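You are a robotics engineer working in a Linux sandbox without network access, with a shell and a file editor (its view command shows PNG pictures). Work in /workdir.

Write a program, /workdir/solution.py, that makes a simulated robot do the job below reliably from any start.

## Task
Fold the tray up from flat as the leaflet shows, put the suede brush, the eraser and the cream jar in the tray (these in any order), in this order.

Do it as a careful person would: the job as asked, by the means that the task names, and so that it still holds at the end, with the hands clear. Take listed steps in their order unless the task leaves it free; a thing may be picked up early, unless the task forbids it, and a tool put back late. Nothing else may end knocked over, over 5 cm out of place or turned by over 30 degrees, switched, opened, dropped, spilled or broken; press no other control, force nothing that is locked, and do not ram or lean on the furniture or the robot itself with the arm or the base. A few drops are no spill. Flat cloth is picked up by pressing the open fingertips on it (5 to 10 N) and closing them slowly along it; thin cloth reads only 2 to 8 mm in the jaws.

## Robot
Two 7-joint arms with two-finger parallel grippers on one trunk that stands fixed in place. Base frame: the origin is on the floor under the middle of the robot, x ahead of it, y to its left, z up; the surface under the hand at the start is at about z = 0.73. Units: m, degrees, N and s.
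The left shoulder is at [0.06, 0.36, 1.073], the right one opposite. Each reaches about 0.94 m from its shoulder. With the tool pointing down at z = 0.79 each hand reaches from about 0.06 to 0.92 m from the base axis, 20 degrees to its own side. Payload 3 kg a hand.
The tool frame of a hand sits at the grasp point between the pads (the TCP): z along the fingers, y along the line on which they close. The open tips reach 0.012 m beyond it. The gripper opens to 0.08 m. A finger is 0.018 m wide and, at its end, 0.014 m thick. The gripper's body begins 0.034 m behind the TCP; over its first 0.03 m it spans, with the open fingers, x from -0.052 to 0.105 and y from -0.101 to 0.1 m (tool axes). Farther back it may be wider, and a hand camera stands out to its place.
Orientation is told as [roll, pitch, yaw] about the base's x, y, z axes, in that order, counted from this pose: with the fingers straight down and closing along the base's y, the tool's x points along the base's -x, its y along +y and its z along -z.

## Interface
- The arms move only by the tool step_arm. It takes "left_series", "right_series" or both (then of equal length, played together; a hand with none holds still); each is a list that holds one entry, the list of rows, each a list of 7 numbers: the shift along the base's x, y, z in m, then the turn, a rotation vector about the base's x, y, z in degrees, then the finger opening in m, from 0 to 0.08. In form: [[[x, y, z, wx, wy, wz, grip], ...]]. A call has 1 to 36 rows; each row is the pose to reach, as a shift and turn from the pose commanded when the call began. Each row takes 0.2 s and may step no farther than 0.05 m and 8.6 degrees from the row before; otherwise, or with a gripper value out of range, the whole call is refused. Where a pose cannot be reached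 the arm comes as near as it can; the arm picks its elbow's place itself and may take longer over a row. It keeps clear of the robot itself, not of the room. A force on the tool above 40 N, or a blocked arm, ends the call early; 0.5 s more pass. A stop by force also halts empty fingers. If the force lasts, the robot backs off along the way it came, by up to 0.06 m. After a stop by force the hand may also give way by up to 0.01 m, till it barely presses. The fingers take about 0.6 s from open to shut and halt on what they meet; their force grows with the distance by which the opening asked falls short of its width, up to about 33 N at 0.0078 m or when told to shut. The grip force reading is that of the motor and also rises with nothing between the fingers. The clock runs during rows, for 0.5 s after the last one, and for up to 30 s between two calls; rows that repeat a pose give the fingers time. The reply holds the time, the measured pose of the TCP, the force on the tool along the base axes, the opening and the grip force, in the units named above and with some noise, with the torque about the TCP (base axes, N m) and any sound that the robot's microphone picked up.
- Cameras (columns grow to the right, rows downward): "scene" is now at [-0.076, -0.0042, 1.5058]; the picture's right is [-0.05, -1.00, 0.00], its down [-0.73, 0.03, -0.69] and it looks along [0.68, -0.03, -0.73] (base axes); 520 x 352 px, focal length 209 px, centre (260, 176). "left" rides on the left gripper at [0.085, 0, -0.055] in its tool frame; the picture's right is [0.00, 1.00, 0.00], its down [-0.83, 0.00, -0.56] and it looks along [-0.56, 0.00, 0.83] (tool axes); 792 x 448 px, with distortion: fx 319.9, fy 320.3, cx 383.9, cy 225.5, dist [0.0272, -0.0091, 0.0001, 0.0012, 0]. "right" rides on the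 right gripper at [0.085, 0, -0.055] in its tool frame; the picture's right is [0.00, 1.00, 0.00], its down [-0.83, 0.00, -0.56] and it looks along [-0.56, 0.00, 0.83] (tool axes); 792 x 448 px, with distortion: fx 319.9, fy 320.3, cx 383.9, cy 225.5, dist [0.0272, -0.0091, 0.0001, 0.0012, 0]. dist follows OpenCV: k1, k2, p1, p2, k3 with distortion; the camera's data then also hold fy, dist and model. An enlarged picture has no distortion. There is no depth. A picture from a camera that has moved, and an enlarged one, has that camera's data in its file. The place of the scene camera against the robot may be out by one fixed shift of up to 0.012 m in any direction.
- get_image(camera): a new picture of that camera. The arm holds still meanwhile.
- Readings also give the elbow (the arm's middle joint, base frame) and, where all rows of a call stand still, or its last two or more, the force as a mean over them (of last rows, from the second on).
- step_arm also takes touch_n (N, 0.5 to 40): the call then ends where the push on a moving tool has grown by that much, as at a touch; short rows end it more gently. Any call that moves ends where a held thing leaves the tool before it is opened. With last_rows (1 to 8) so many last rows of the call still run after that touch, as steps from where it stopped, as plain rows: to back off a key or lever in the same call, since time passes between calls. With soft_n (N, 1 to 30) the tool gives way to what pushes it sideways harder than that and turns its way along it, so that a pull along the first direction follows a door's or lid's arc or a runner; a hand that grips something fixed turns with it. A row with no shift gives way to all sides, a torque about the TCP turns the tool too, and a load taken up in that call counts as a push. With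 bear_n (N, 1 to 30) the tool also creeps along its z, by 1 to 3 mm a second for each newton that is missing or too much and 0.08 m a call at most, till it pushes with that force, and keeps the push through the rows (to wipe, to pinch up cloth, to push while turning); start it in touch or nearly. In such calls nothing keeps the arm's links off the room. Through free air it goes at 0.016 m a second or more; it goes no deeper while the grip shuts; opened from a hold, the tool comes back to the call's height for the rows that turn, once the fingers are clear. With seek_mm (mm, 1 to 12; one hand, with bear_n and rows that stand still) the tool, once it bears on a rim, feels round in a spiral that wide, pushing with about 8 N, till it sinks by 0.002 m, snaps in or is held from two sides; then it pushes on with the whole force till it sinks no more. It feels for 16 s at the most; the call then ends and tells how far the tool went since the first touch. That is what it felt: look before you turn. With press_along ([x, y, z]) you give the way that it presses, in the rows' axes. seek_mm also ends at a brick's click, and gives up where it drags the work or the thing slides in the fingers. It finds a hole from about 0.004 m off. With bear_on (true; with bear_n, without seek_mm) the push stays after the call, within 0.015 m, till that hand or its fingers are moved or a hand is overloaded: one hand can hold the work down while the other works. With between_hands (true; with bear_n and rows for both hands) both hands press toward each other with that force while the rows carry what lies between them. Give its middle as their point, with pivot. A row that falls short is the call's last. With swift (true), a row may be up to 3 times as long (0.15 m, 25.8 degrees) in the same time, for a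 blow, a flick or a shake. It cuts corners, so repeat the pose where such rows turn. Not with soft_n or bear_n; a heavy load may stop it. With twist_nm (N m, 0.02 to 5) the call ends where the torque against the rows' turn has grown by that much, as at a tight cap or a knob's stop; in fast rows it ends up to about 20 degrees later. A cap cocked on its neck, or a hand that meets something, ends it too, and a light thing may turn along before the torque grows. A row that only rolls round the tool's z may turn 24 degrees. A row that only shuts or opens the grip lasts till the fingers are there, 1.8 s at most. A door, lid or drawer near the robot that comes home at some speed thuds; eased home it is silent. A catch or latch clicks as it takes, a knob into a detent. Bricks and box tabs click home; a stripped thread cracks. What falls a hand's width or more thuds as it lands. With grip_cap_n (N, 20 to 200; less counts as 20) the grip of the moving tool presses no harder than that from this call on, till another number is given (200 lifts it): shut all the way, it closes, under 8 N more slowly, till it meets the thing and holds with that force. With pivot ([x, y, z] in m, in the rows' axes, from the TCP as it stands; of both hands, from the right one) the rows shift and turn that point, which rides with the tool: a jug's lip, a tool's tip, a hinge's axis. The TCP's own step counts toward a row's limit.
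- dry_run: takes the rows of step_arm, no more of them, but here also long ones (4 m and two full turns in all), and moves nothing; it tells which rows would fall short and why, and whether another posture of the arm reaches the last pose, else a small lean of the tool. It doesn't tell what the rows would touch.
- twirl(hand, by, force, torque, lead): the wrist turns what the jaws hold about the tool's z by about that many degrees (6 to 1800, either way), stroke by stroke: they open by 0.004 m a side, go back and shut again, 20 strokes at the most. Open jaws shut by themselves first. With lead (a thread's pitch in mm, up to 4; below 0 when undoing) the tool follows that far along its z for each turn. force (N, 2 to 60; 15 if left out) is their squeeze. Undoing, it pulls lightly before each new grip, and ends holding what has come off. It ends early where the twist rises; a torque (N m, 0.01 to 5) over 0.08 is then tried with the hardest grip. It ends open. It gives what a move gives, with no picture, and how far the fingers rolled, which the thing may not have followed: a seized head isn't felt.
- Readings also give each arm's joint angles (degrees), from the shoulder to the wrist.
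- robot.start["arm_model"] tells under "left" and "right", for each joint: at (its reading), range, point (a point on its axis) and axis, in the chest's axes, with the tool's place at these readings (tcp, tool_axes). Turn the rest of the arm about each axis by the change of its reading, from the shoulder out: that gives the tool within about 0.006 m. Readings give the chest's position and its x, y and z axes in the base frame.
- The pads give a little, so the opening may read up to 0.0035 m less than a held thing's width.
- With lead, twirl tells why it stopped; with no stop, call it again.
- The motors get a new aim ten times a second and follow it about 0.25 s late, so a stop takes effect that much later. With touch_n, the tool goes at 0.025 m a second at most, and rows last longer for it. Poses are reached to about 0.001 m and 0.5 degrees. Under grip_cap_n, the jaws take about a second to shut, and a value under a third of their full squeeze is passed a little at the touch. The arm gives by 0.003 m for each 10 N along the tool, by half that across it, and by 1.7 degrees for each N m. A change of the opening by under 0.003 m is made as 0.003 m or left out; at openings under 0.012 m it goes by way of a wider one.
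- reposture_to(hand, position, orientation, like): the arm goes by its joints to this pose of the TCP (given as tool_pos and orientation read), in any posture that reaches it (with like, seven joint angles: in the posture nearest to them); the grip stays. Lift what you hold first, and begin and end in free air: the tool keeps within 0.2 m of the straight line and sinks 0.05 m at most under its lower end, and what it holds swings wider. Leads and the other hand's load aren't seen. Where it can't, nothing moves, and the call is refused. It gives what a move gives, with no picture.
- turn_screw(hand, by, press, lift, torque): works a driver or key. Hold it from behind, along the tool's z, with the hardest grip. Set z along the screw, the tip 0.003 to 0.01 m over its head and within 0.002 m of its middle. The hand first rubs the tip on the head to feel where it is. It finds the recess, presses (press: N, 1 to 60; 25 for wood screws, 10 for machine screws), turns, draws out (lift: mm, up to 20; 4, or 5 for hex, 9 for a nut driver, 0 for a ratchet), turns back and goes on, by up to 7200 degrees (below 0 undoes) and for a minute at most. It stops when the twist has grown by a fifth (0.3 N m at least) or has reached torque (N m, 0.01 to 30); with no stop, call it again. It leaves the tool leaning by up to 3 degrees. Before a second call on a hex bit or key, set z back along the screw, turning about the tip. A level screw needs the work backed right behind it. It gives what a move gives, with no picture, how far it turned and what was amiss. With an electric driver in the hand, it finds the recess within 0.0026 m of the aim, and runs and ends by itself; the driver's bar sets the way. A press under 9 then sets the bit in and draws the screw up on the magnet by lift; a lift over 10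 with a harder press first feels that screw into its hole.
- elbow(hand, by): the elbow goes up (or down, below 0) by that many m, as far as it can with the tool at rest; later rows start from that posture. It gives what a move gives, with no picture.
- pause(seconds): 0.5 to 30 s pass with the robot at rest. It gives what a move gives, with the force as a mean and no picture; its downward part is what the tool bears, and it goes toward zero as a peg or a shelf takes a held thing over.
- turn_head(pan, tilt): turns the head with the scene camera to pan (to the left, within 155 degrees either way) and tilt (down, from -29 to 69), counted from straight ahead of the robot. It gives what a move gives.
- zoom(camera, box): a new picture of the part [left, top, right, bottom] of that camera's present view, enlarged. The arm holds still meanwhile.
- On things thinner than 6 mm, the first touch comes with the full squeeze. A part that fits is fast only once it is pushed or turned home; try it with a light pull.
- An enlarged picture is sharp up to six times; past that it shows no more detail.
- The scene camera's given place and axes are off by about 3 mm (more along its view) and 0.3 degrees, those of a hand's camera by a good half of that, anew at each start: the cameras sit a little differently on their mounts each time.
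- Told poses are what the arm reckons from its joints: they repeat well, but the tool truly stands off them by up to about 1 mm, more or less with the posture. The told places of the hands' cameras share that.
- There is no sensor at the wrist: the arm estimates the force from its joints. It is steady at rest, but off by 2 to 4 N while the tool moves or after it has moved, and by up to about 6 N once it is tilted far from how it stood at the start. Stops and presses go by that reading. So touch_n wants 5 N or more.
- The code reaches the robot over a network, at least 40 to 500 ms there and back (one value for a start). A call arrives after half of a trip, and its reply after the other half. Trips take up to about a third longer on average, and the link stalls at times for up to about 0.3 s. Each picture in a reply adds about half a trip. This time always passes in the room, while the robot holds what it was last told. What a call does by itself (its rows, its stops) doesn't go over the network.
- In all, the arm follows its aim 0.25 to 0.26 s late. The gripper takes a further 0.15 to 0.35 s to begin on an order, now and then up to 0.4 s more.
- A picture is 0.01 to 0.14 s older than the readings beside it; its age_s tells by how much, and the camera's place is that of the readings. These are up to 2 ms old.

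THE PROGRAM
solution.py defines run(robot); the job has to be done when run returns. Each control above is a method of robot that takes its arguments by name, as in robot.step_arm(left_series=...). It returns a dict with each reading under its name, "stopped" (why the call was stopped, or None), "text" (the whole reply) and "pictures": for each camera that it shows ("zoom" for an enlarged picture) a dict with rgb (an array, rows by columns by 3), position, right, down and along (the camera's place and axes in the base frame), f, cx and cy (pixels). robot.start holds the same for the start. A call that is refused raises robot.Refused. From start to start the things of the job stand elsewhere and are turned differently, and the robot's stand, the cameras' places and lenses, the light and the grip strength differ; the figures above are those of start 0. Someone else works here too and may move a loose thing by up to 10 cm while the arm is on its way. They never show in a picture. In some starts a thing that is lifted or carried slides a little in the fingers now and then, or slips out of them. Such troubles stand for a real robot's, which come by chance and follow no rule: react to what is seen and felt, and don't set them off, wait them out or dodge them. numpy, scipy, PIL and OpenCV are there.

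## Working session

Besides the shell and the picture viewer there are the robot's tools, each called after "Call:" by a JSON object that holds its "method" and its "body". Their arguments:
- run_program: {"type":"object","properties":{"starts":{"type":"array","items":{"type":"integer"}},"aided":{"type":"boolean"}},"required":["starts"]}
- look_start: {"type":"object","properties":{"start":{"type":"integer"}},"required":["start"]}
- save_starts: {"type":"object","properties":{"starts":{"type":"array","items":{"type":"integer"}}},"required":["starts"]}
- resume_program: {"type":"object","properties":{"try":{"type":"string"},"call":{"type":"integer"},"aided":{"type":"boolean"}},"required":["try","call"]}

Start 0 reads:
time: 0.0
left_tool_pos: [0.6019, 0.2503, 1.0195]
left_orientation: [0.0, 0.1, 0.1]
left_wrist_force: [0.0, 0.0, 0.0]
left_wrist_torque: [0.0, 0.0, 0.0]
left_gripper_width: 0.0799
left_grasp_force: 0.0
left_joint angles: [6.2, 4.0, 5.3, 121.5, -0.5, 54.6, 11.8]
left_elbow: [0.1631, 0.3409, 1.3821]
right_tool_pos: [0.6173, -0.2891, 1.006]
right_orientation: [0.0, 0.0, 0.0]
right_wrist_force: [0.0, 0.0, 0.0]
right_wrist_torque: [0.0, 0.0, 0.0]
right_gripper_width: 0.0799
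right_grasp_force: 0.1
right_joint angles: [5.3, 6.4, 1.9, 120.5, -0.3, 53.1, 7.4]
right_elbow: [0.1761, -0.346, 1.3781]
chest position: [-0.0002, -0.0002, 1.0729]
chest axes: [[1.0, 0.0, 0.0], [0.0, 1.0, 0.0], [0.0, 0.0, 1.0]]
head pan, tilt: [-2.7, 46.7]
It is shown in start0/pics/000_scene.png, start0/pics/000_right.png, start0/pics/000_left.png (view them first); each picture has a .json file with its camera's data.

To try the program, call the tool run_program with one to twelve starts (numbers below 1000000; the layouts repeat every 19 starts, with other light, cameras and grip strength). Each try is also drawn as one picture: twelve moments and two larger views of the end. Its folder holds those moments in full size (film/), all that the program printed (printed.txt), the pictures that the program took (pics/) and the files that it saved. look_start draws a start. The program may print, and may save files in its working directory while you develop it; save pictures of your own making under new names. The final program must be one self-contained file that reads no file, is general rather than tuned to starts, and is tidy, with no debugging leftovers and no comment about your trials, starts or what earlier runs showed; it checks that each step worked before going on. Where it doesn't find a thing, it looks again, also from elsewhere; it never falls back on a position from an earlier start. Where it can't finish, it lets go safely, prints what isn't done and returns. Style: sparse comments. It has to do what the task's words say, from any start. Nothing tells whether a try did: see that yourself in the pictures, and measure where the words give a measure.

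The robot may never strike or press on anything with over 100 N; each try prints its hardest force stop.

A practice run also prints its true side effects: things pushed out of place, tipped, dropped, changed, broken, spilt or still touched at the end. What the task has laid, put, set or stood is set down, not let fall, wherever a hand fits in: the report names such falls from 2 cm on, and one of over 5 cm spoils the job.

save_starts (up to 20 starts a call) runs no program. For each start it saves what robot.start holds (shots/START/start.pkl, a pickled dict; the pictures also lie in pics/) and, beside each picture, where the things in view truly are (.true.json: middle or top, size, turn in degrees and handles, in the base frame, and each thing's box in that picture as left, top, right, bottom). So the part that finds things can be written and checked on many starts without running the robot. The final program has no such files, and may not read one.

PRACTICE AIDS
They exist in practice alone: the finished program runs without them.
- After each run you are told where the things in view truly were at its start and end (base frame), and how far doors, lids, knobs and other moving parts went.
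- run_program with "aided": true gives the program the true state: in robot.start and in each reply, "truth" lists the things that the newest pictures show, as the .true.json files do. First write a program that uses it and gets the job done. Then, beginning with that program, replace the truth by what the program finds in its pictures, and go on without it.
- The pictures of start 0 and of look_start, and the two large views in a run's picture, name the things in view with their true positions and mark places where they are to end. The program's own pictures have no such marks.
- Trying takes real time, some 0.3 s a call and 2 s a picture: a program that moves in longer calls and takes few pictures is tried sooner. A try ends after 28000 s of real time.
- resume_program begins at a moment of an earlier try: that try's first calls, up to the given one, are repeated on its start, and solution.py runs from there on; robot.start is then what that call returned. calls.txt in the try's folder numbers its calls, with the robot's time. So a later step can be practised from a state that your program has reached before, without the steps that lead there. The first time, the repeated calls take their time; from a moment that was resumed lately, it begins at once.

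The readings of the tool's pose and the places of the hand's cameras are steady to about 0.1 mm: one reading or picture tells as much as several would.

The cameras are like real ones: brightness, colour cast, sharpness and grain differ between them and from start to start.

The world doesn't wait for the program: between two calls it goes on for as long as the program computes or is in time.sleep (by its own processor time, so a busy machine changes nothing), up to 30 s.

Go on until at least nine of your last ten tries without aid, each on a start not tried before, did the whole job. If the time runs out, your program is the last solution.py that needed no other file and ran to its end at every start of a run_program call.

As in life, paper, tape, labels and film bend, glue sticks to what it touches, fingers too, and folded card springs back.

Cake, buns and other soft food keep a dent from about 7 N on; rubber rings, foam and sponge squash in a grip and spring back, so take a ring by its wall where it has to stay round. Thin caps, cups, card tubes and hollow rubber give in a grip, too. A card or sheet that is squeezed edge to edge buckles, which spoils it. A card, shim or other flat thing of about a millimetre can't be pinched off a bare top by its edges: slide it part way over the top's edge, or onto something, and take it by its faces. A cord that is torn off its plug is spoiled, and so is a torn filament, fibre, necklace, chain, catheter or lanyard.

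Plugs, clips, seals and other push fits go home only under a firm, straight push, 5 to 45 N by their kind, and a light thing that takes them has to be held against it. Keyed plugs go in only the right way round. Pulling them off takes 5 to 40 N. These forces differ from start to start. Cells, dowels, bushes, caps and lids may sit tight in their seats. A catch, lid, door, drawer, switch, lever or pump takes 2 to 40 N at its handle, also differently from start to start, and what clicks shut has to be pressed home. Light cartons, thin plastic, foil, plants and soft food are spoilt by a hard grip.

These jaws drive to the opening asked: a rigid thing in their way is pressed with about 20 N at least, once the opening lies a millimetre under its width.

```bash
cd /workdir; ls -laR . | head -50; cat start0/pics/*.json; nproc; free -g; python3 -c "import cv2, scipy, numpy; print(cv2.__version__, scipy.__version__, numpy.__version__)"; pip list 2>/dev/null
```

```text
.:
total 16
drwxr-xr-x  4 agent agent 4096 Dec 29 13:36 .
drwxr-xr-x 22 root  root  4096 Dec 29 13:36 ..
drwxr-xr-x  2 agent agent 4096 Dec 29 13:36 pics
drwxr-xr-x  3 agent agent 4096 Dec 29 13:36 start0

./pics:
total 8
drwxr-xr-x 2 agent agent 4096 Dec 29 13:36 .
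drwxr-xr-x 4 agent agent 4096 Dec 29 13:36 ..

./start0:
total 12
drwxr-xr-x 3 agent agent 4096 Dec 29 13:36 .
drwxr-xr-x 4 agent agent 4096 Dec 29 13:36 ..
drwxr-xr-x 2 agent agent 4096 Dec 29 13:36 pics

./start0/pics:
total 1240
drwxr-xr-x 2 agent agent   4096 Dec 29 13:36 .
drwxr-xr-x 3 agent agent   4096 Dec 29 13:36 ..
-rw-r--r-- 1 agent agent    273 Jan  1  1970 000_left.json
-rw-r--r-- 1 agent agent 426368 Jan  1  1970 000_left.png
-rw-r--r-- 1 agent agent    275 Jan  1  1970 000_right.json
-rw-r--r-- 1 agent agent 515724 Jan  1  1970 000_right.png
-rw-r--r-- 1 agent agent    200 Jan  1  1970 000_scene.json
-rw-r--r-- 1 agent agent 301275 Jan  1  1970 000_scene.png
{"position": [0.5165, 0.2509, 1.0748], "right": [-0.0024, 1.0, 0.0005], "down": [0.8283, 0.0018, 0.5603], "along": [0.5603, 0.0018, -0.8283], "f": 319.9, "cx": 383.9, "cy": 225.5, "fy": 320.3, "dist": [0.0272, -0.0091, 0.0001, 0.0012, 0], "model": "radial", "age_s": 0.029}{"position": [0.5322, -0.2887, 1.0605], "right": [-0.0022, 1.0, -0.0001], "down": [0.8275, 0.0018, 0.5615], "along": [0.5615, 0.0012, -0.8275], "f": 319.9, "cx": 383.9, "cy": 225.5, "fy": 320.3, "dist": [0.0272, -0.0091, 0.0001, 0.0012, 0], "model": "radial", "age_s": 0.037}{"position": [-0.076, -0.0042, 1.5058], "right": [-0.0468, -0.9989, 0.0], "down": [-0.7274, 0.0341, -0.6854], "along": [0.6846, -0.0321, -0.7282], "f": 208.8, "cx": 260.0, "cy": 176.0, "age_s": 0.024}2
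               total        used        free      shared  buff/cache   available
Mem:               3           0           3           0           0           3
Swap:              0           0           0
4.12.0 1.16.1 2.3.5
```

View /workdir/start0/pics/000_scene.png

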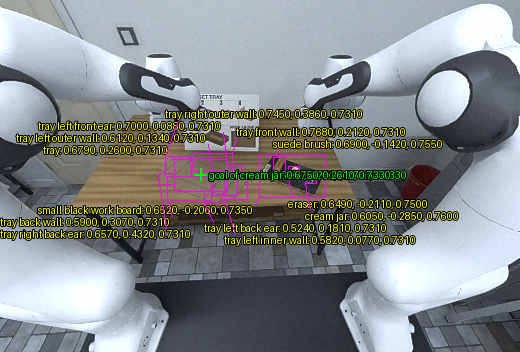

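View /workdir/start0/pics/000_left.png

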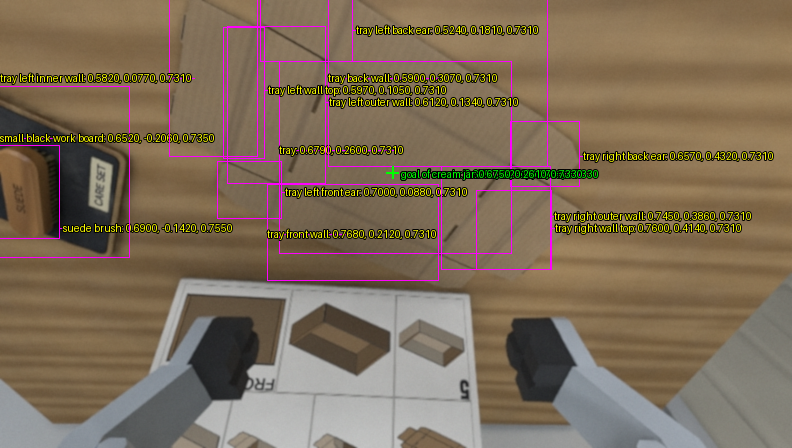

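View /workdir/start0/pics/000_right.png

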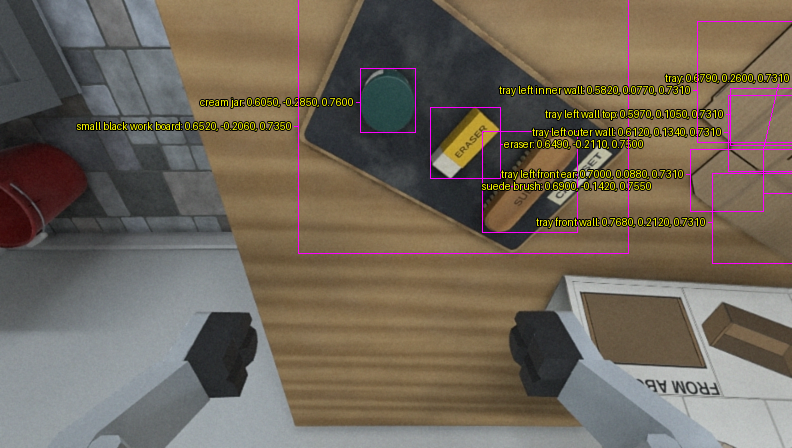

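Call:
{"method": "save_starts", "body": {"starts": [0,1,2,3,4,5,6,7,8,9,10,11,12,13,14,15,16,17,18]}}

```text
shots/0: start.pkl, pics/000_scene.true.json, pics/000_right.true.json, pics/000_left.true.json
shots/1: start.pkl, pics/000_scene.true.json, pics/000_right.true.json, pics/000_left.true.json
shots/2: start.pkl, pics/000_scene.true.json, pics/000_right.true.json, pics/000_left.true.json
shots/3: start.pkl, pics/000_scene.true.json, pics/000_right.true.json, pics/000_left.true.json
shots/4: start.pkl, pics/000_scene.true.json, pics/000_right.true.json, pics/000_left.true.json
shots/5: start.pkl, pics/000_scene.true.json, pics/000_right.true.json, pics/000_left.true.json
shots/6: start.pkl, pics/000_scene.true.json, pics/000_right.true.json, pics/000_left.true.json
shots/7: start.pkl, pics/000_scene.true.json, pics/000_right.true.json, pics/000_left.true.json
shots/8: start.pkl, pics/000_scene.true.json, pics/000_right.true.json, pics/000_left.true.json
shots/9: start.pkl, pics/000_scene.true.json, pics/000_right.true.json, pics/000_left.true.json
shots/10: start.pkl, pics/000_scene.true.json, pics/000_right.true.json, pics/000_left.true.json
shots/11: start.pkl, pics/000_scene.true.json, pics/000_right.true.json, pics/000_left.true.json
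shots/12: start.pkl, pics/000_scene.true.json, pics/000_right.true.json, pics/000_left.true.json
shots/13: start.pkl, pics/000_scene.true.json, pics/000_right.true.json, pics/000_left.true.json
shots/14: start.pkl, pics/000_scene.true.json, pics/000_right.true.json, pics/000_left.true.json
shots/15: start.pkl, pics/000_scene.true.json, pics/000_right.true.json, pics/000_left.true.json
shots/16: start.pkl, pics/000_scene.true.json, pics/000_right.true.json, pics/000_left.true.json
shots/17: start.pkl, pics/000_scene.true.json, pics/000_right.true.json, pics/000_left.true.json
shots/18: start.pkl, pics/000_scene.true.json, pics/000_right.true.json, pics/000_left.true.json
```

```bash
cd /workdir; ls shots/0 shots/0/pics; cat shots/0/pics/000_scene.true.json; echo; python3 -c "
import pickle
d=pickle.load(open('shots/0/start.pkl','rb'))
for k,v in d.items():
    if k=='pictures':
        for c,p in v.items(): print(c,{a:(b if a!='rgb' else b.shape) for a,b in p.items()})
    else: print(k,':',v)
"
```

```text
shots/0:
pics
start.pkl

shots/0/pics:
000_left.json
000_left.png
000_left.true.json
000_right.json
000_right.png
000_right.true.json
000_scene.json
000_scene.png
000_scene.true.json
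{"time_s": 0.0, "things": [{"name": "tray", "centre": [0.679, 0.26, 0.731], "size": [0.226, 0.143, 0.003], "yaw": 62.0, "tilt": 0, "foot_top_z": [0.73, 0.733], "box": [174, 159, 227, 191]}, {"name": "suede brush", "centre": [0.69, -0.142, 0.755], "size": [0.116, 0.034, 0.03], "yaw": 153.0, "tilt": 0, "foot_top_z": [0.74, 0.77], "box": [273, 157, 285, 175]}, {"name": "tray inside", "top": [0.675, 0.261, 0.733], "size": [0.182, 0.116], "yaw": 62.0}, {"name": "eraser", "centre": [0.649, -0.211, 0.75], "size": [0.064, 0.026, 0.021], "yaw": 142.0, "tilt": 0, "foot_top_z": [0.74, 0.761], "box": [288, 166, 299, 178]}, {"name": "cream jar", "centre": [0.605, -0.285, 0.76], "size": [0.046, 0.046, 0.041], "yaw": 149.0, "tilt": 0, "foot_top_z": [0.74, 0.781], "box": [305, 171, 316, 183]}, {"name": "small black work board", "centre": [0.652, -0.206, 0.735], "size": [0.17, 0.3, 0.01], "yaw": 149.0, "tilt": 0, "foot_top_z": [0.73, 0.74], "box": [259, 155, 325, 197]}, {"name": "tray back wall", "centre": [0.59, 0.307, 0.731], "moves": "turns", "axis": [0.47, 0.88, 0.0], "pivot": [0.615, 0.293, 0.731], "now": 0.0, "shut_open": [90.0, 0.0], "box": [167, 176, 211, 200]}, {"name": "tray left back ear", "centre": [0.524, 0.181, 0.731], "handles": [[0.515, 0.154, 0.731]], "moves": "turns", "axis": [-0.88, 0.47, 0.0], "pivot": [0.538, 0.21, 0.731], "now": 0.0, "shut_open": [90.0, 0.0], "box": [204, 191, 222, 202]}, {"name": "tray left outer wall", "centre": [0.612, 0.134, 0.731], "moves": "turns", "axis": [-0.88, 0.47, 0.0], "pivot": [0.626, 0.159, 0.731], "now": 0.0, "shut_open": [90.0, 0.0], "box": [212, 171, 237, 195]}, {"name": "tray left wall top", "centre": [0.597, 0.105, 0.731], "moves": "turns", "axis": [-0.88, 0.47, 0.0], "pivot": [0.598, 0.108, 0.731], "now": 0.0, "shut_open": [90.0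, 0.0]}, {"name": "tray front wall", "centre": [0.768, 0.212, 0.731], "moves": "turns", "axis": [-0.47, -0.88, 0.0], "pivot": [0.742, 0.226, 0.731], "now": 0.0, "shut_open": [90.0, 0.0], "box": [193, 153, 232, 171]}, {"name": "tray left inner wall", "centre": [0.582, 0.077, 0.731], "handles": [[0.572, 0.059, 0.731]], "moves": "turns", "axis": [-0.88, 0.47, 0.0], "pivot": [0.595, 0.102, 0.731], "now": 0.0, "shut_open": [90.0, 0.0], "box": [224, 176, 247, 199]}, {"name": "tray left front ear", "centre": [0.7, 0.088, 0.731], "handles": [[0.683, 0.065, 0.731]], "moves": "turns", "axis": [-0.88, 0.47, 0.0], "pivot": [0.717, 0.115, 0.731], "now": 0.0, "shut_open": [90.0, 0.0], "box": [227, 165, 242, 175]}, {"name": "tray right back ear", "centre": [0.657, 0.432, 0.731], "handles": [[0.674, 0.454, 0.731]], "moves": "turns", "axis": [0.88, -0.47, 0.0], "pivot": [0.641, 0.404, 0.731], "now": 0.0, "shut_open": [90.0, 0.0], "box": [159, 173, 174, 184]}, {"name": "tray right outer wall", "centre": [0.745, 0.386, 0.731], "moves": "turns", "axis": [0.88, -0.47, 0.0], "pivot": [0.732, 0.36, 0.731], "now": 0.0, "shut_open": [90.0, 0.0], "box": [165, 156, 191, 176]}, {"name": "tray right wall top", "centre": [0.76, 0.414, 0.731], "moves": "turns", "axis": [0.88, -0.47, 0.0], "pivot": [0.759, 0.411, 0.731], "now": 0.0, "shut_open": [90.0, 0.0]}]}
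stopped : None
text : time: 0.0
left_tool_pos: [0.6019, 0.2503, 1.0195]
left_orientation: [0.0, 0.1, 0.1]
left_wrist_force: [0.0, 0.0, 0.0]
left_wrist_torque: [0.0, 0.0, 0.0]
left_gripper_width: 0.0799
left_grasp_force: 0.0
left_joint angles: [6.2, 4.0, 5.3, 121.5, -0.5, 54.6, 11.8]
left_elbow: [0.1631, 0.3409, 1.3821]
right_tool_pos: [0.6173, -0.2891, 1.006]
right_orientation: [0.0, 0.0, 0.0]
right_wrist_force: [0.0, 0.0, 0.0]
right_wrist_torque: [0.0, 0.0, 0.0]
right_gripper_width: 0.0799
right_grasp_force: 0.1
right_joint angles: [5.3, 6.4, 1.9, 120.5, -0.3, 53.1, 7.4]
right_elbow: [0.1761, -0.346, 1.3781]
chest position: [-0.0002, -0.0002, 1.0729]
chest axes: [[1.0, 0.0, 0.0], [0.0, 1.0, 0.0], [0.0, 0.0, 1.0]]
head pan, tilt: [-2.7, 46.7]
time : 0.0
left_tool_pos : [0.6019, 0.2503, 1.0195]
left_orientation : [0.0, 0.1, 0.1]
left_wrist_force : [0.0, 0.0, 0.0]
left_wrist_torque : [0.0, 0.0, 0.0]
left_gripper_width : 0.0799
left_grasp_force : 0.0
left_joint angles : [6.2, 4.0, 5.3, 121.5, -0.5, 54.6, 11.8]
left_elbow : [0.1631, 0.3409, 1.3821]
right_tool_pos : [0.6173, -0.2891, 1.006]
right_orientation : [0.0, 0.0, 0.0]
right_wrist_force : [0.0, 0.0, 0.0]
right_wrist_torque : [0.0, 0.0, 0.0]
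right_gripper_width : 0.0799
right_grasp_force : 0.1
right_joint angles : [5.3, 6.4, 1.9, 120.5, -0.3, 53.1, 7.4]
right_elbow : [0.1761, -0.346, 1.3781]
chest position : [-0.0002, -0.0002, 1.0729]
chest axes : [[1.0, 0.0, 0.0], [0.0, 1.0, 0.0], [0.0, 0.0, 1.0]]
head pan, tilt : [-2.7, 46.7]
scene {'position': array([-0.076 , -0.0042,  1.5058]), 'right': array([-0.0468, -0.9989,  0.    ]), 'down': array([-0.7274,  0.0341, -0.6854]), 'along': array([ 0.6846, -0.0321, -0.7282]), 'f': 208.8, 'cx': 260.0, 'cy': 176.0, 'age_s': 0.024, 'rgb': (352, 520, 3)}
right {'position': array([ 0.5322, -0.2887,  1.0605]), 'right': array([-2.2e-03,  1.0e+00, -1.0e-04]), 'down': array([0.8275, 0.0018, 0.5615]), 'along': array([ 0.5615,  0.0012, -0.8275]), 'f': 319.9, 'cx': 383.9, 'cy': 225.5, 'fy': 320.3, 'dist': array([ 0.0272, -0.0091,  0.0001,  0.0012,  0.    ]), 'model': 'radial', 'age_s': 0.037, 'rgb': (448, 792, 3)}
left {'position': array([0.5165, 0.2509, 1.0748]), 'right': array([-2.4e-03,  1.0e+00,  5.0e-04]), 'down': array([0.8283, 0.0018, 0.5603]), 'along': array([ 0.5603,  0.0018, -0.8283]), 'f': 319.9, 'cx': 383.9, 'cy': 225.5, 'fy': 320.3, 'dist': array([ 0.0272, -0.0091,  0.0001,  0.0012,  0.    ]), 'model': 'radial', 'age_s': 0.029, 'rgb': (448, 792, 3)}
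arm_model : {'left': {'at': [6.22, 4.05, 5.28, 121.45, -0.47, 54.59, 11.83], 'range': [[-164.0, 164.0], [-99.0, 99.0], [-164.0, 164.0], [6.0, 174.0], [-164.0, 164.0], [-33.0, 179.0], [-209.0, 119.0]], 'point': [[0.06, 0.36, 0.0], [0.06, 0.36, 0.0], [0.0822, 0.3576, 0.3152], [0.1628, 0.3412, 0.3094], [0.516, 0.2684, 0.1537], [0.516, 0.2684, 0.1537], [0.602, 0.2505, 0.0466]], 'axis': [[0.0, 0.0, -1.0], [0.1084, 0.9941, 0.0], [-0.0702, 0.0076, -0.9975], [0.1991, 0.98, -0.0065], [-0.7972, 0.1658, 0.5805], [0.2038, 0.979, 0.0002], [0.0012, -0.0004, 1.0]], 'slides': [False, False, False, False, False, False, False], 'tcp': [0.6019, 0.2505, -0.0534], 'tool_axes': [[-1.0, -0.0012, 0.0012], [-0.0012, 1.0, 0.0004], [-0.0012, 0.0004, -1.0]]}, 'right': {'at': [5.35, 6.41, 1.94, 120.53, -0.28, 53.08, 7.4], 'range': [[-164.0, 164.0], [-99.0, 99.0], [-164.0, 164.0], [6.0, 174.0], [-164.0, 164.0], [-33.0, 179.0], [-209.0, 119.0]], 'point': [[0.06, -0.36, 0.0], [0.06, -0.36, 0.0], [0.0951, -0.3567, 0.314], [0.1764, -0.3463, 0.3048], [0.53, -0.3005, 0.1401], [0.53, -0.3005, 0.1401], [0.6173, -0.2891, 0.0331]], 'axis': [[0.0, 0.0, 1.0], [-0.0932, 0.9957, 0.0], [0.1111, 0.0104, 0.9938], [-0.1266, 0.9919, 0.0038], [0.7927, 0.1035, -0.6008], [-0.1295, 0.9916, -0.0001], [-0.0001, -0.0001, -1.0]], 'slides': [False, False, False, False, False, False, False], 'tcp': [0.6172, -0.2891, -0.0669], 'tool_axes': [[-1.0, -0.0008, 0.0001], [-0.0008, 1.0, -0.0001], [-0.0001, -0.0001, -1.0]]}}
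```

View /workdir/shots/0/pics/000_left.png

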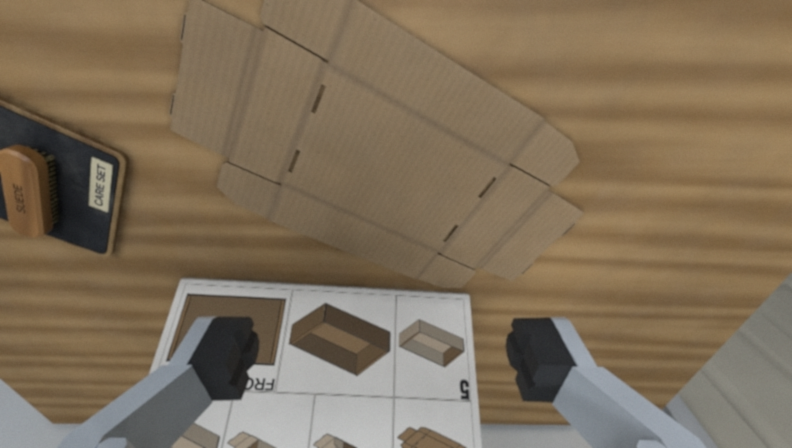

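```bash
cd /workdir; mkdir -p dev; cat > dev/mont.py <<'E'
import cv2,numpy as np,json
for g,rng in enumerate([range(0,5),range(5,10),range(10,15),range(15,19)]):
    rows=[]
    for s in rng:
        a=[cv2.imread(f'shots/{s}/pics/000_{c}.png') for c in ('scene','left','right')]
        a=[cv2.resize(x,(int(x.shape[1]*300/x.shape[0]),300),interpolation=cv2.INTER_AREA) for x in a]
        r=np.hstack(a); cv2.putText(r,str(s),(5,25),0,1,(0,0,255),2); rows.append(r)
    cv2.imwrite(f'dev/m{g}.png',np.vstack(rows))
for s in range(19):
    T={}
    for c in ('scene','left','right'):
        for t in json.load(open(f'shots/{s}/pics/000_{c}.true.json'))['things']: T[t['name']]=t
    print(s)
    for n,t in T.items():
        if 'moves' not in t: print('   ',n,t.get('centre',t.get('top')),t['size'],t['yaw'])
E
python3 dev/mont.py
```

```text
0
    tray [0.679, 0.26, 0.731] [0.226, 0.143, 0.003] 62.0
    suede brush [0.69, -0.142, 0.755] [0.116, 0.034, 0.03] 153.0
    tray inside [0.675, 0.261, 0.733] [0.182, 0.116] 62.0
    eraser [0.649, -0.211, 0.75] [0.064, 0.026, 0.021] 142.0
    cream jar [0.605, -0.285, 0.76] [0.046, 0.046, 0.041] 149.0
    small black work board [0.652, -0.206, 0.735] [0.17, 0.3, 0.01] 149.0
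1
    tray [0.545, 0.108, 0.731] [0.226, 0.143, 0.003] -70.0
    suede brush [0.53, -0.305, 0.755] [0.116, 0.034, 0.03] -120.0
    tray inside [0.549, 0.109, 0.733] [0.182, 0.116] -70.0
    eraser [0.596, -0.35, 0.75] [0.064, 0.026, 0.021] -131.0
    cream jar [0.668, -0.399, 0.76] [0.046, 0.046, 0.041] -124.0
    small black work board [0.592, -0.347, 0.735] [0.17, 0.3, 0.01] -124.0
    tray leaflet [0.837, 0.098, 0.863] [0.42, 0.193, 0.265] -93.0
2
    tray [0.627, 0.017, 0.731] [0.226, 0.143, 0.003] -65.0
    suede brush [0.782, -0.371, 0.755] [0.116, 0.034, 0.03] 71.0
    tray inside [0.631, 0.019, 0.733] [0.182, 0.116] -65.0
    eraser [0.708, -0.34, 0.75] [0.064, 0.026, 0.021] 60.0
    cream jar [0.628, -0.306, 0.76] [0.046, 0.046, 0.041] 67.0
    small black work board [0.713, -0.342, 0.735] [0.17, 0.3, 0.01] 67.0
    tray leaflet [0.929, 0.105, 0.863] [0.42, 0.193, 0.265] -88.0
3
    tray [0.501, 0.121, 0.731] [0.226, 0.143, 0.003] -79.0
    suede brush [0.686, -0.174, 0.755] [0.116, 0.034, 0.03] 105.0
    tray inside [0.505, 0.122, 0.733] [0.182, 0.116] -79.0
    eraser [0.608, -0.189, 0.75] [0.064, 0.026, 0.021] 94.0
    cream jar [0.522, -0.206, 0.76] [0.046, 0.046, 0.041] 101.0
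    tray leaflet [0.78, 0.187, 0.863] [0.42, 0.193, 0.265] -88.0
    small black work board [0.613, -0.188, 0.735] [0.17, 0.3, 0.01] 101.0
4
    tray [0.501, 0.215, 0.731] [0.226, 0.143, 0.003] 78.0
    suede brush [0.506, -0.241, 0.755] [0.116, 0.034, 0.03] -106.0
    tray inside [0.497, 0.216, 0.733] [0.182, 0.116] 78.0
    eraser [0.581, -0.268, 0.75] [0.064, 0.026, 0.021] -117.0
    cream jar [0.663, -0.298, 0.76] [0.046, 0.046, 0.041] -110.0
    tray leaflet [0.808, 0.157, 0.863] [0.42, 0.193, 0.265] -72.0
    small black work board [0.576, -0.266, 0.735] [0.17, 0.3, 0.01] -110.0
5
    tray [0.503, 0.199, 0.731] [0.226, 0.143, 0.003] -93.0
    suede brush [0.565, -0.139, 0.755] [0.116, 0.034, 0.03] -157.0
    tray inside [0.507, 0.198, 0.733] [0.182, 0.116] -93.0
    eraser [0.591, -0.215, 0.75] [0.064, 0.026, 0.021] -168.0
    cream jar [0.619, -0.297, 0.76] [0.046, 0.046, 0.041] -161.0
    small black work board [0.589, -0.21, 0.735] [0.17, 0.3, 0.01] -161.0
    tray leaflet [0.853, 0.121, 0.863] [0.42, 0.193, 0.265] -86.0
6
    tray [0.562, 0.184, 0.731] [0.226, 0.143, 0.003] -73.0
    suede brush [0.646, -0.334, 0.755] [0.116, 0.034, 0.03] 16.0
    tray inside [0.566, 0.185, 0.733] [0.182, 0.116] -73.0
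    eraser [0.629, -0.256, 0.75] [0.064, 0.026, 0.021] 5.0
    cream jar [0.612, -0.17, 0.76] [0.046, 0.046, 0.041] 12.0
    small black work board [0.63, -0.26, 0.735] [0.17, 0.3, 0.01] 12.0
7
    tray [0.608, 0.271, 0.731] [0.226, 0.143, 0.003] 97.0
    suede brush [0.7, -0.212, 0.755] [0.116, 0.034, 0.03] 0.0
    tray inside [0.605, 0.27, 0.733] [0.182, 0.116] 97.0
    eraser [0.705, -0.132, 0.75] [0.064, 0.026, 0.021] -11.0
    cream jar [0.711, -0.045, 0.76] [0.046, 0.046, 0.041] -4.0
    small black work board [0.705, -0.137, 0.735] [0.17, 0.3, 0.01] -4.0
8
    tray [0.545, 0.174, 0.731] [0.226, 0.143, 0.003] -80.0
    suede brush [0.72, -0.169, 0.755] [0.116, 0.034, 0.03] 140.0
    tray inside [0.549, 0.174, 0.733] [0.182, 0.116] -80.0
    eraser [0.664, -0.226, 0.75] [0.064, 0.026, 0.021] 129.0
    cream jar [0.604, -0.289, 0.76] [0.046, 0.046, 0.041] 136.0
    tray leaflet [0.851, 0.259, 0.863] [0.42, 0.193, 0.265] -75.0
    small black work board [0.668, -0.223, 0.735] [0.17, 0.3, 0.01] 136.0
9
    tray [0.641, 0.23, 0.731] [0.226, 0.143, 0.003] -83.0
    suede brush [0.788, -0.181, 0.755] [0.116, 0.034, 0.03] 80.0
    tray inside [0.645, 0.23, 0.733] [0.182, 0.116] -83.0
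    eraser [0.71, -0.163, 0.75] [0.064, 0.026, 0.021] 69.0
    cream jar [0.626, -0.142, 0.76] [0.046, 0.046, 0.041] 76.0
    small black work board [0.715, -0.164, 0.735] [0.17, 0.3, 0.01] 76.0
    tray leaflet [0.903, 0.255, 0.863] [0.42, 0.193, 0.265] -94.0
10
    tray [0.587, 0.214, 0.731] [0.226, 0.143, 0.003] 79.0
    suede brush [0.711, -0.287, 0.755] [0.116, 0.034, 0.03] 85.0
    tray inside [0.583, 0.215, 0.733] [0.182, 0.116] 79.0
    eraser [0.632, -0.275, 0.75] [0.064, 0.026, 0.021] 74.0
    cream jar [0.546, -0.262, 0.76] [0.046, 0.046, 0.041] 81.0
    small black work board [0.637, -0.276, 0.735] [0.17, 0.3, 0.01] 81.0
    tray leaflet [0.843, 0.126, 0.863] [0.42, 0.193, 0.265] -95.0
11
    tray [0.686, 0.22, 0.731] [0.226, 0.143, 0.003] -89.0
    suede brush [0.738, -0.285, 0.755] [0.116, 0.034, 0.03] -26.0
    tray inside [0.69, 0.22, 0.733] [0.182, 0.116] -89.0
    eraser [0.778, -0.215, 0.75] [0.064, 0.026, 0.021] -37.0
    cream jar [0.821, -0.139, 0.76] [0.046, 0.046, 0.041] -30.0
    small black work board [0.775, -0.219, 0.735] [0.17, 0.3, 0.01] -30.0
12
    tray [0.606, 0.148, 0.731] [0.226, 0.143, 0.003] 77.0
    suede brush [0.728, -0.128, 0.755] [0.116, 0.034, 0.03] -171.0
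    tray inside [0.602, 0.149, 0.733] [0.182, 0.116] 77.0
    eraser [0.734, -0.208, 0.75] [0.064, 0.026, 0.021] 178.0
    cream jar [0.741, -0.294, 0.76] [0.046, 0.046, 0.041] -175.0
    tray leaflet [0.897, 0.253, 0.863] [0.42, 0.193, 0.265] -97.0
13
    tray [0.579, 0.316, 0.731] [0.226, 0.143, 0.003] -98.0
    suede brush [0.637, -0.214, 0.755] [0.116, 0.034, 0.03] 51.0
    tray inside [0.583, 0.315, 0.733] [0.182, 0.116] -98.0
    eraser [0.579, -0.159, 0.75] [0.064, 0.026, 0.021] 40.0
    cream jar [0.516, -0.099, 0.76] [0.046, 0.046, 0.041] 47.0
    small black work board [0.582, -0.163, 0.735] [0.17, 0.3, 0.01] 47.0
    tray leaflet [0.833, 0.263, 0.863] [0.42, 0.193, 0.265] -92.0
14
    tray [0.653, 0.08, 0.731] [0.226, 0.143, 0.003] -108.0
    suede brush [0.643, -0.435, 0.755] [0.116, 0.034, 0.03] -7.0
    tray inside [0.656, 0.079, 0.733] [0.182, 0.116] -108.0
    eraser [0.658, -0.357, 0.75] [0.064, 0.026, 0.021] -18.0
    cream jar [0.675, -0.271, 0.76] [0.046, 0.046, 0.041] -11.0
    small black work board [0.657, -0.362, 0.735] [0.17, 0.3, 0.01] -11.0
15
    tray [0.606, 0.078, 0.731] [0.226, 0.143, 0.003] -79.0
    suede brush [0.721, -0.301, 0.755] [0.116, 0.034, 0.03] 110.0
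    tray inside [0.61, 0.079, 0.733] [0.182, 0.116] -79.0
    eraser [0.644, -0.323, 0.75] [0.064, 0.026, 0.021] 99.0
    cream jar [0.561, -0.348, 0.76] [0.046, 0.046, 0.041] 106.0
    small black work board [0.649, -0.322, 0.735] [0.17, 0.3, 0.01] 106.0
16
    tray [0.478, 0.228, 0.731] [0.226, 0.143, 0.003] -68.0
    suede brush [0.558, -0.16, 0.755] [0.116, 0.034, 0.03] -110.0
    tray inside [0.482, 0.229, 0.733] [0.182, 0.116] -68.0
    eraser [0.631, -0.193, 0.75] [0.064, 0.026, 0.021] -121.0
    cream jar [0.711, -0.228, 0.76] [0.046, 0.046, 0.041] -114.0
17
    tray [0.691, 0.164, 0.731] [0.226, 0.143, 0.003] -90.0
    suede brush [0.709, -0.263, 0.755] [0.116, 0.034, 0.03] -113.0
    tray inside [0.695, 0.164, 0.733] [0.182, 0.116] -90.0
    eraser [0.781, -0.299, 0.75] [0.064, 0.026, 0.021] -124.0
    cream jar [0.859, -0.337, 0.76] [0.046, 0.046, 0.041] -117.0
18
    tray [0.627, 0.31, 0.731] [0.226, 0.143, 0.003] -109.0
    suede brush [0.667, -0.118, 0.755] [0.116, 0.034, 0.03] -108.0
    tray inside [0.631, 0.309, 0.733] [0.182, 0.116] -109.0
    eraser [0.741, -0.148, 0.75] [0.064, 0.026, 0.021] -119.0
    cream jar [0.821, -0.181, 0.76] [0.046, 0.046, 0.041] -112.0
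    small black work board [0.736, -0.146, 0.735] [0.17, 0.3, 0.01] -112.0
```

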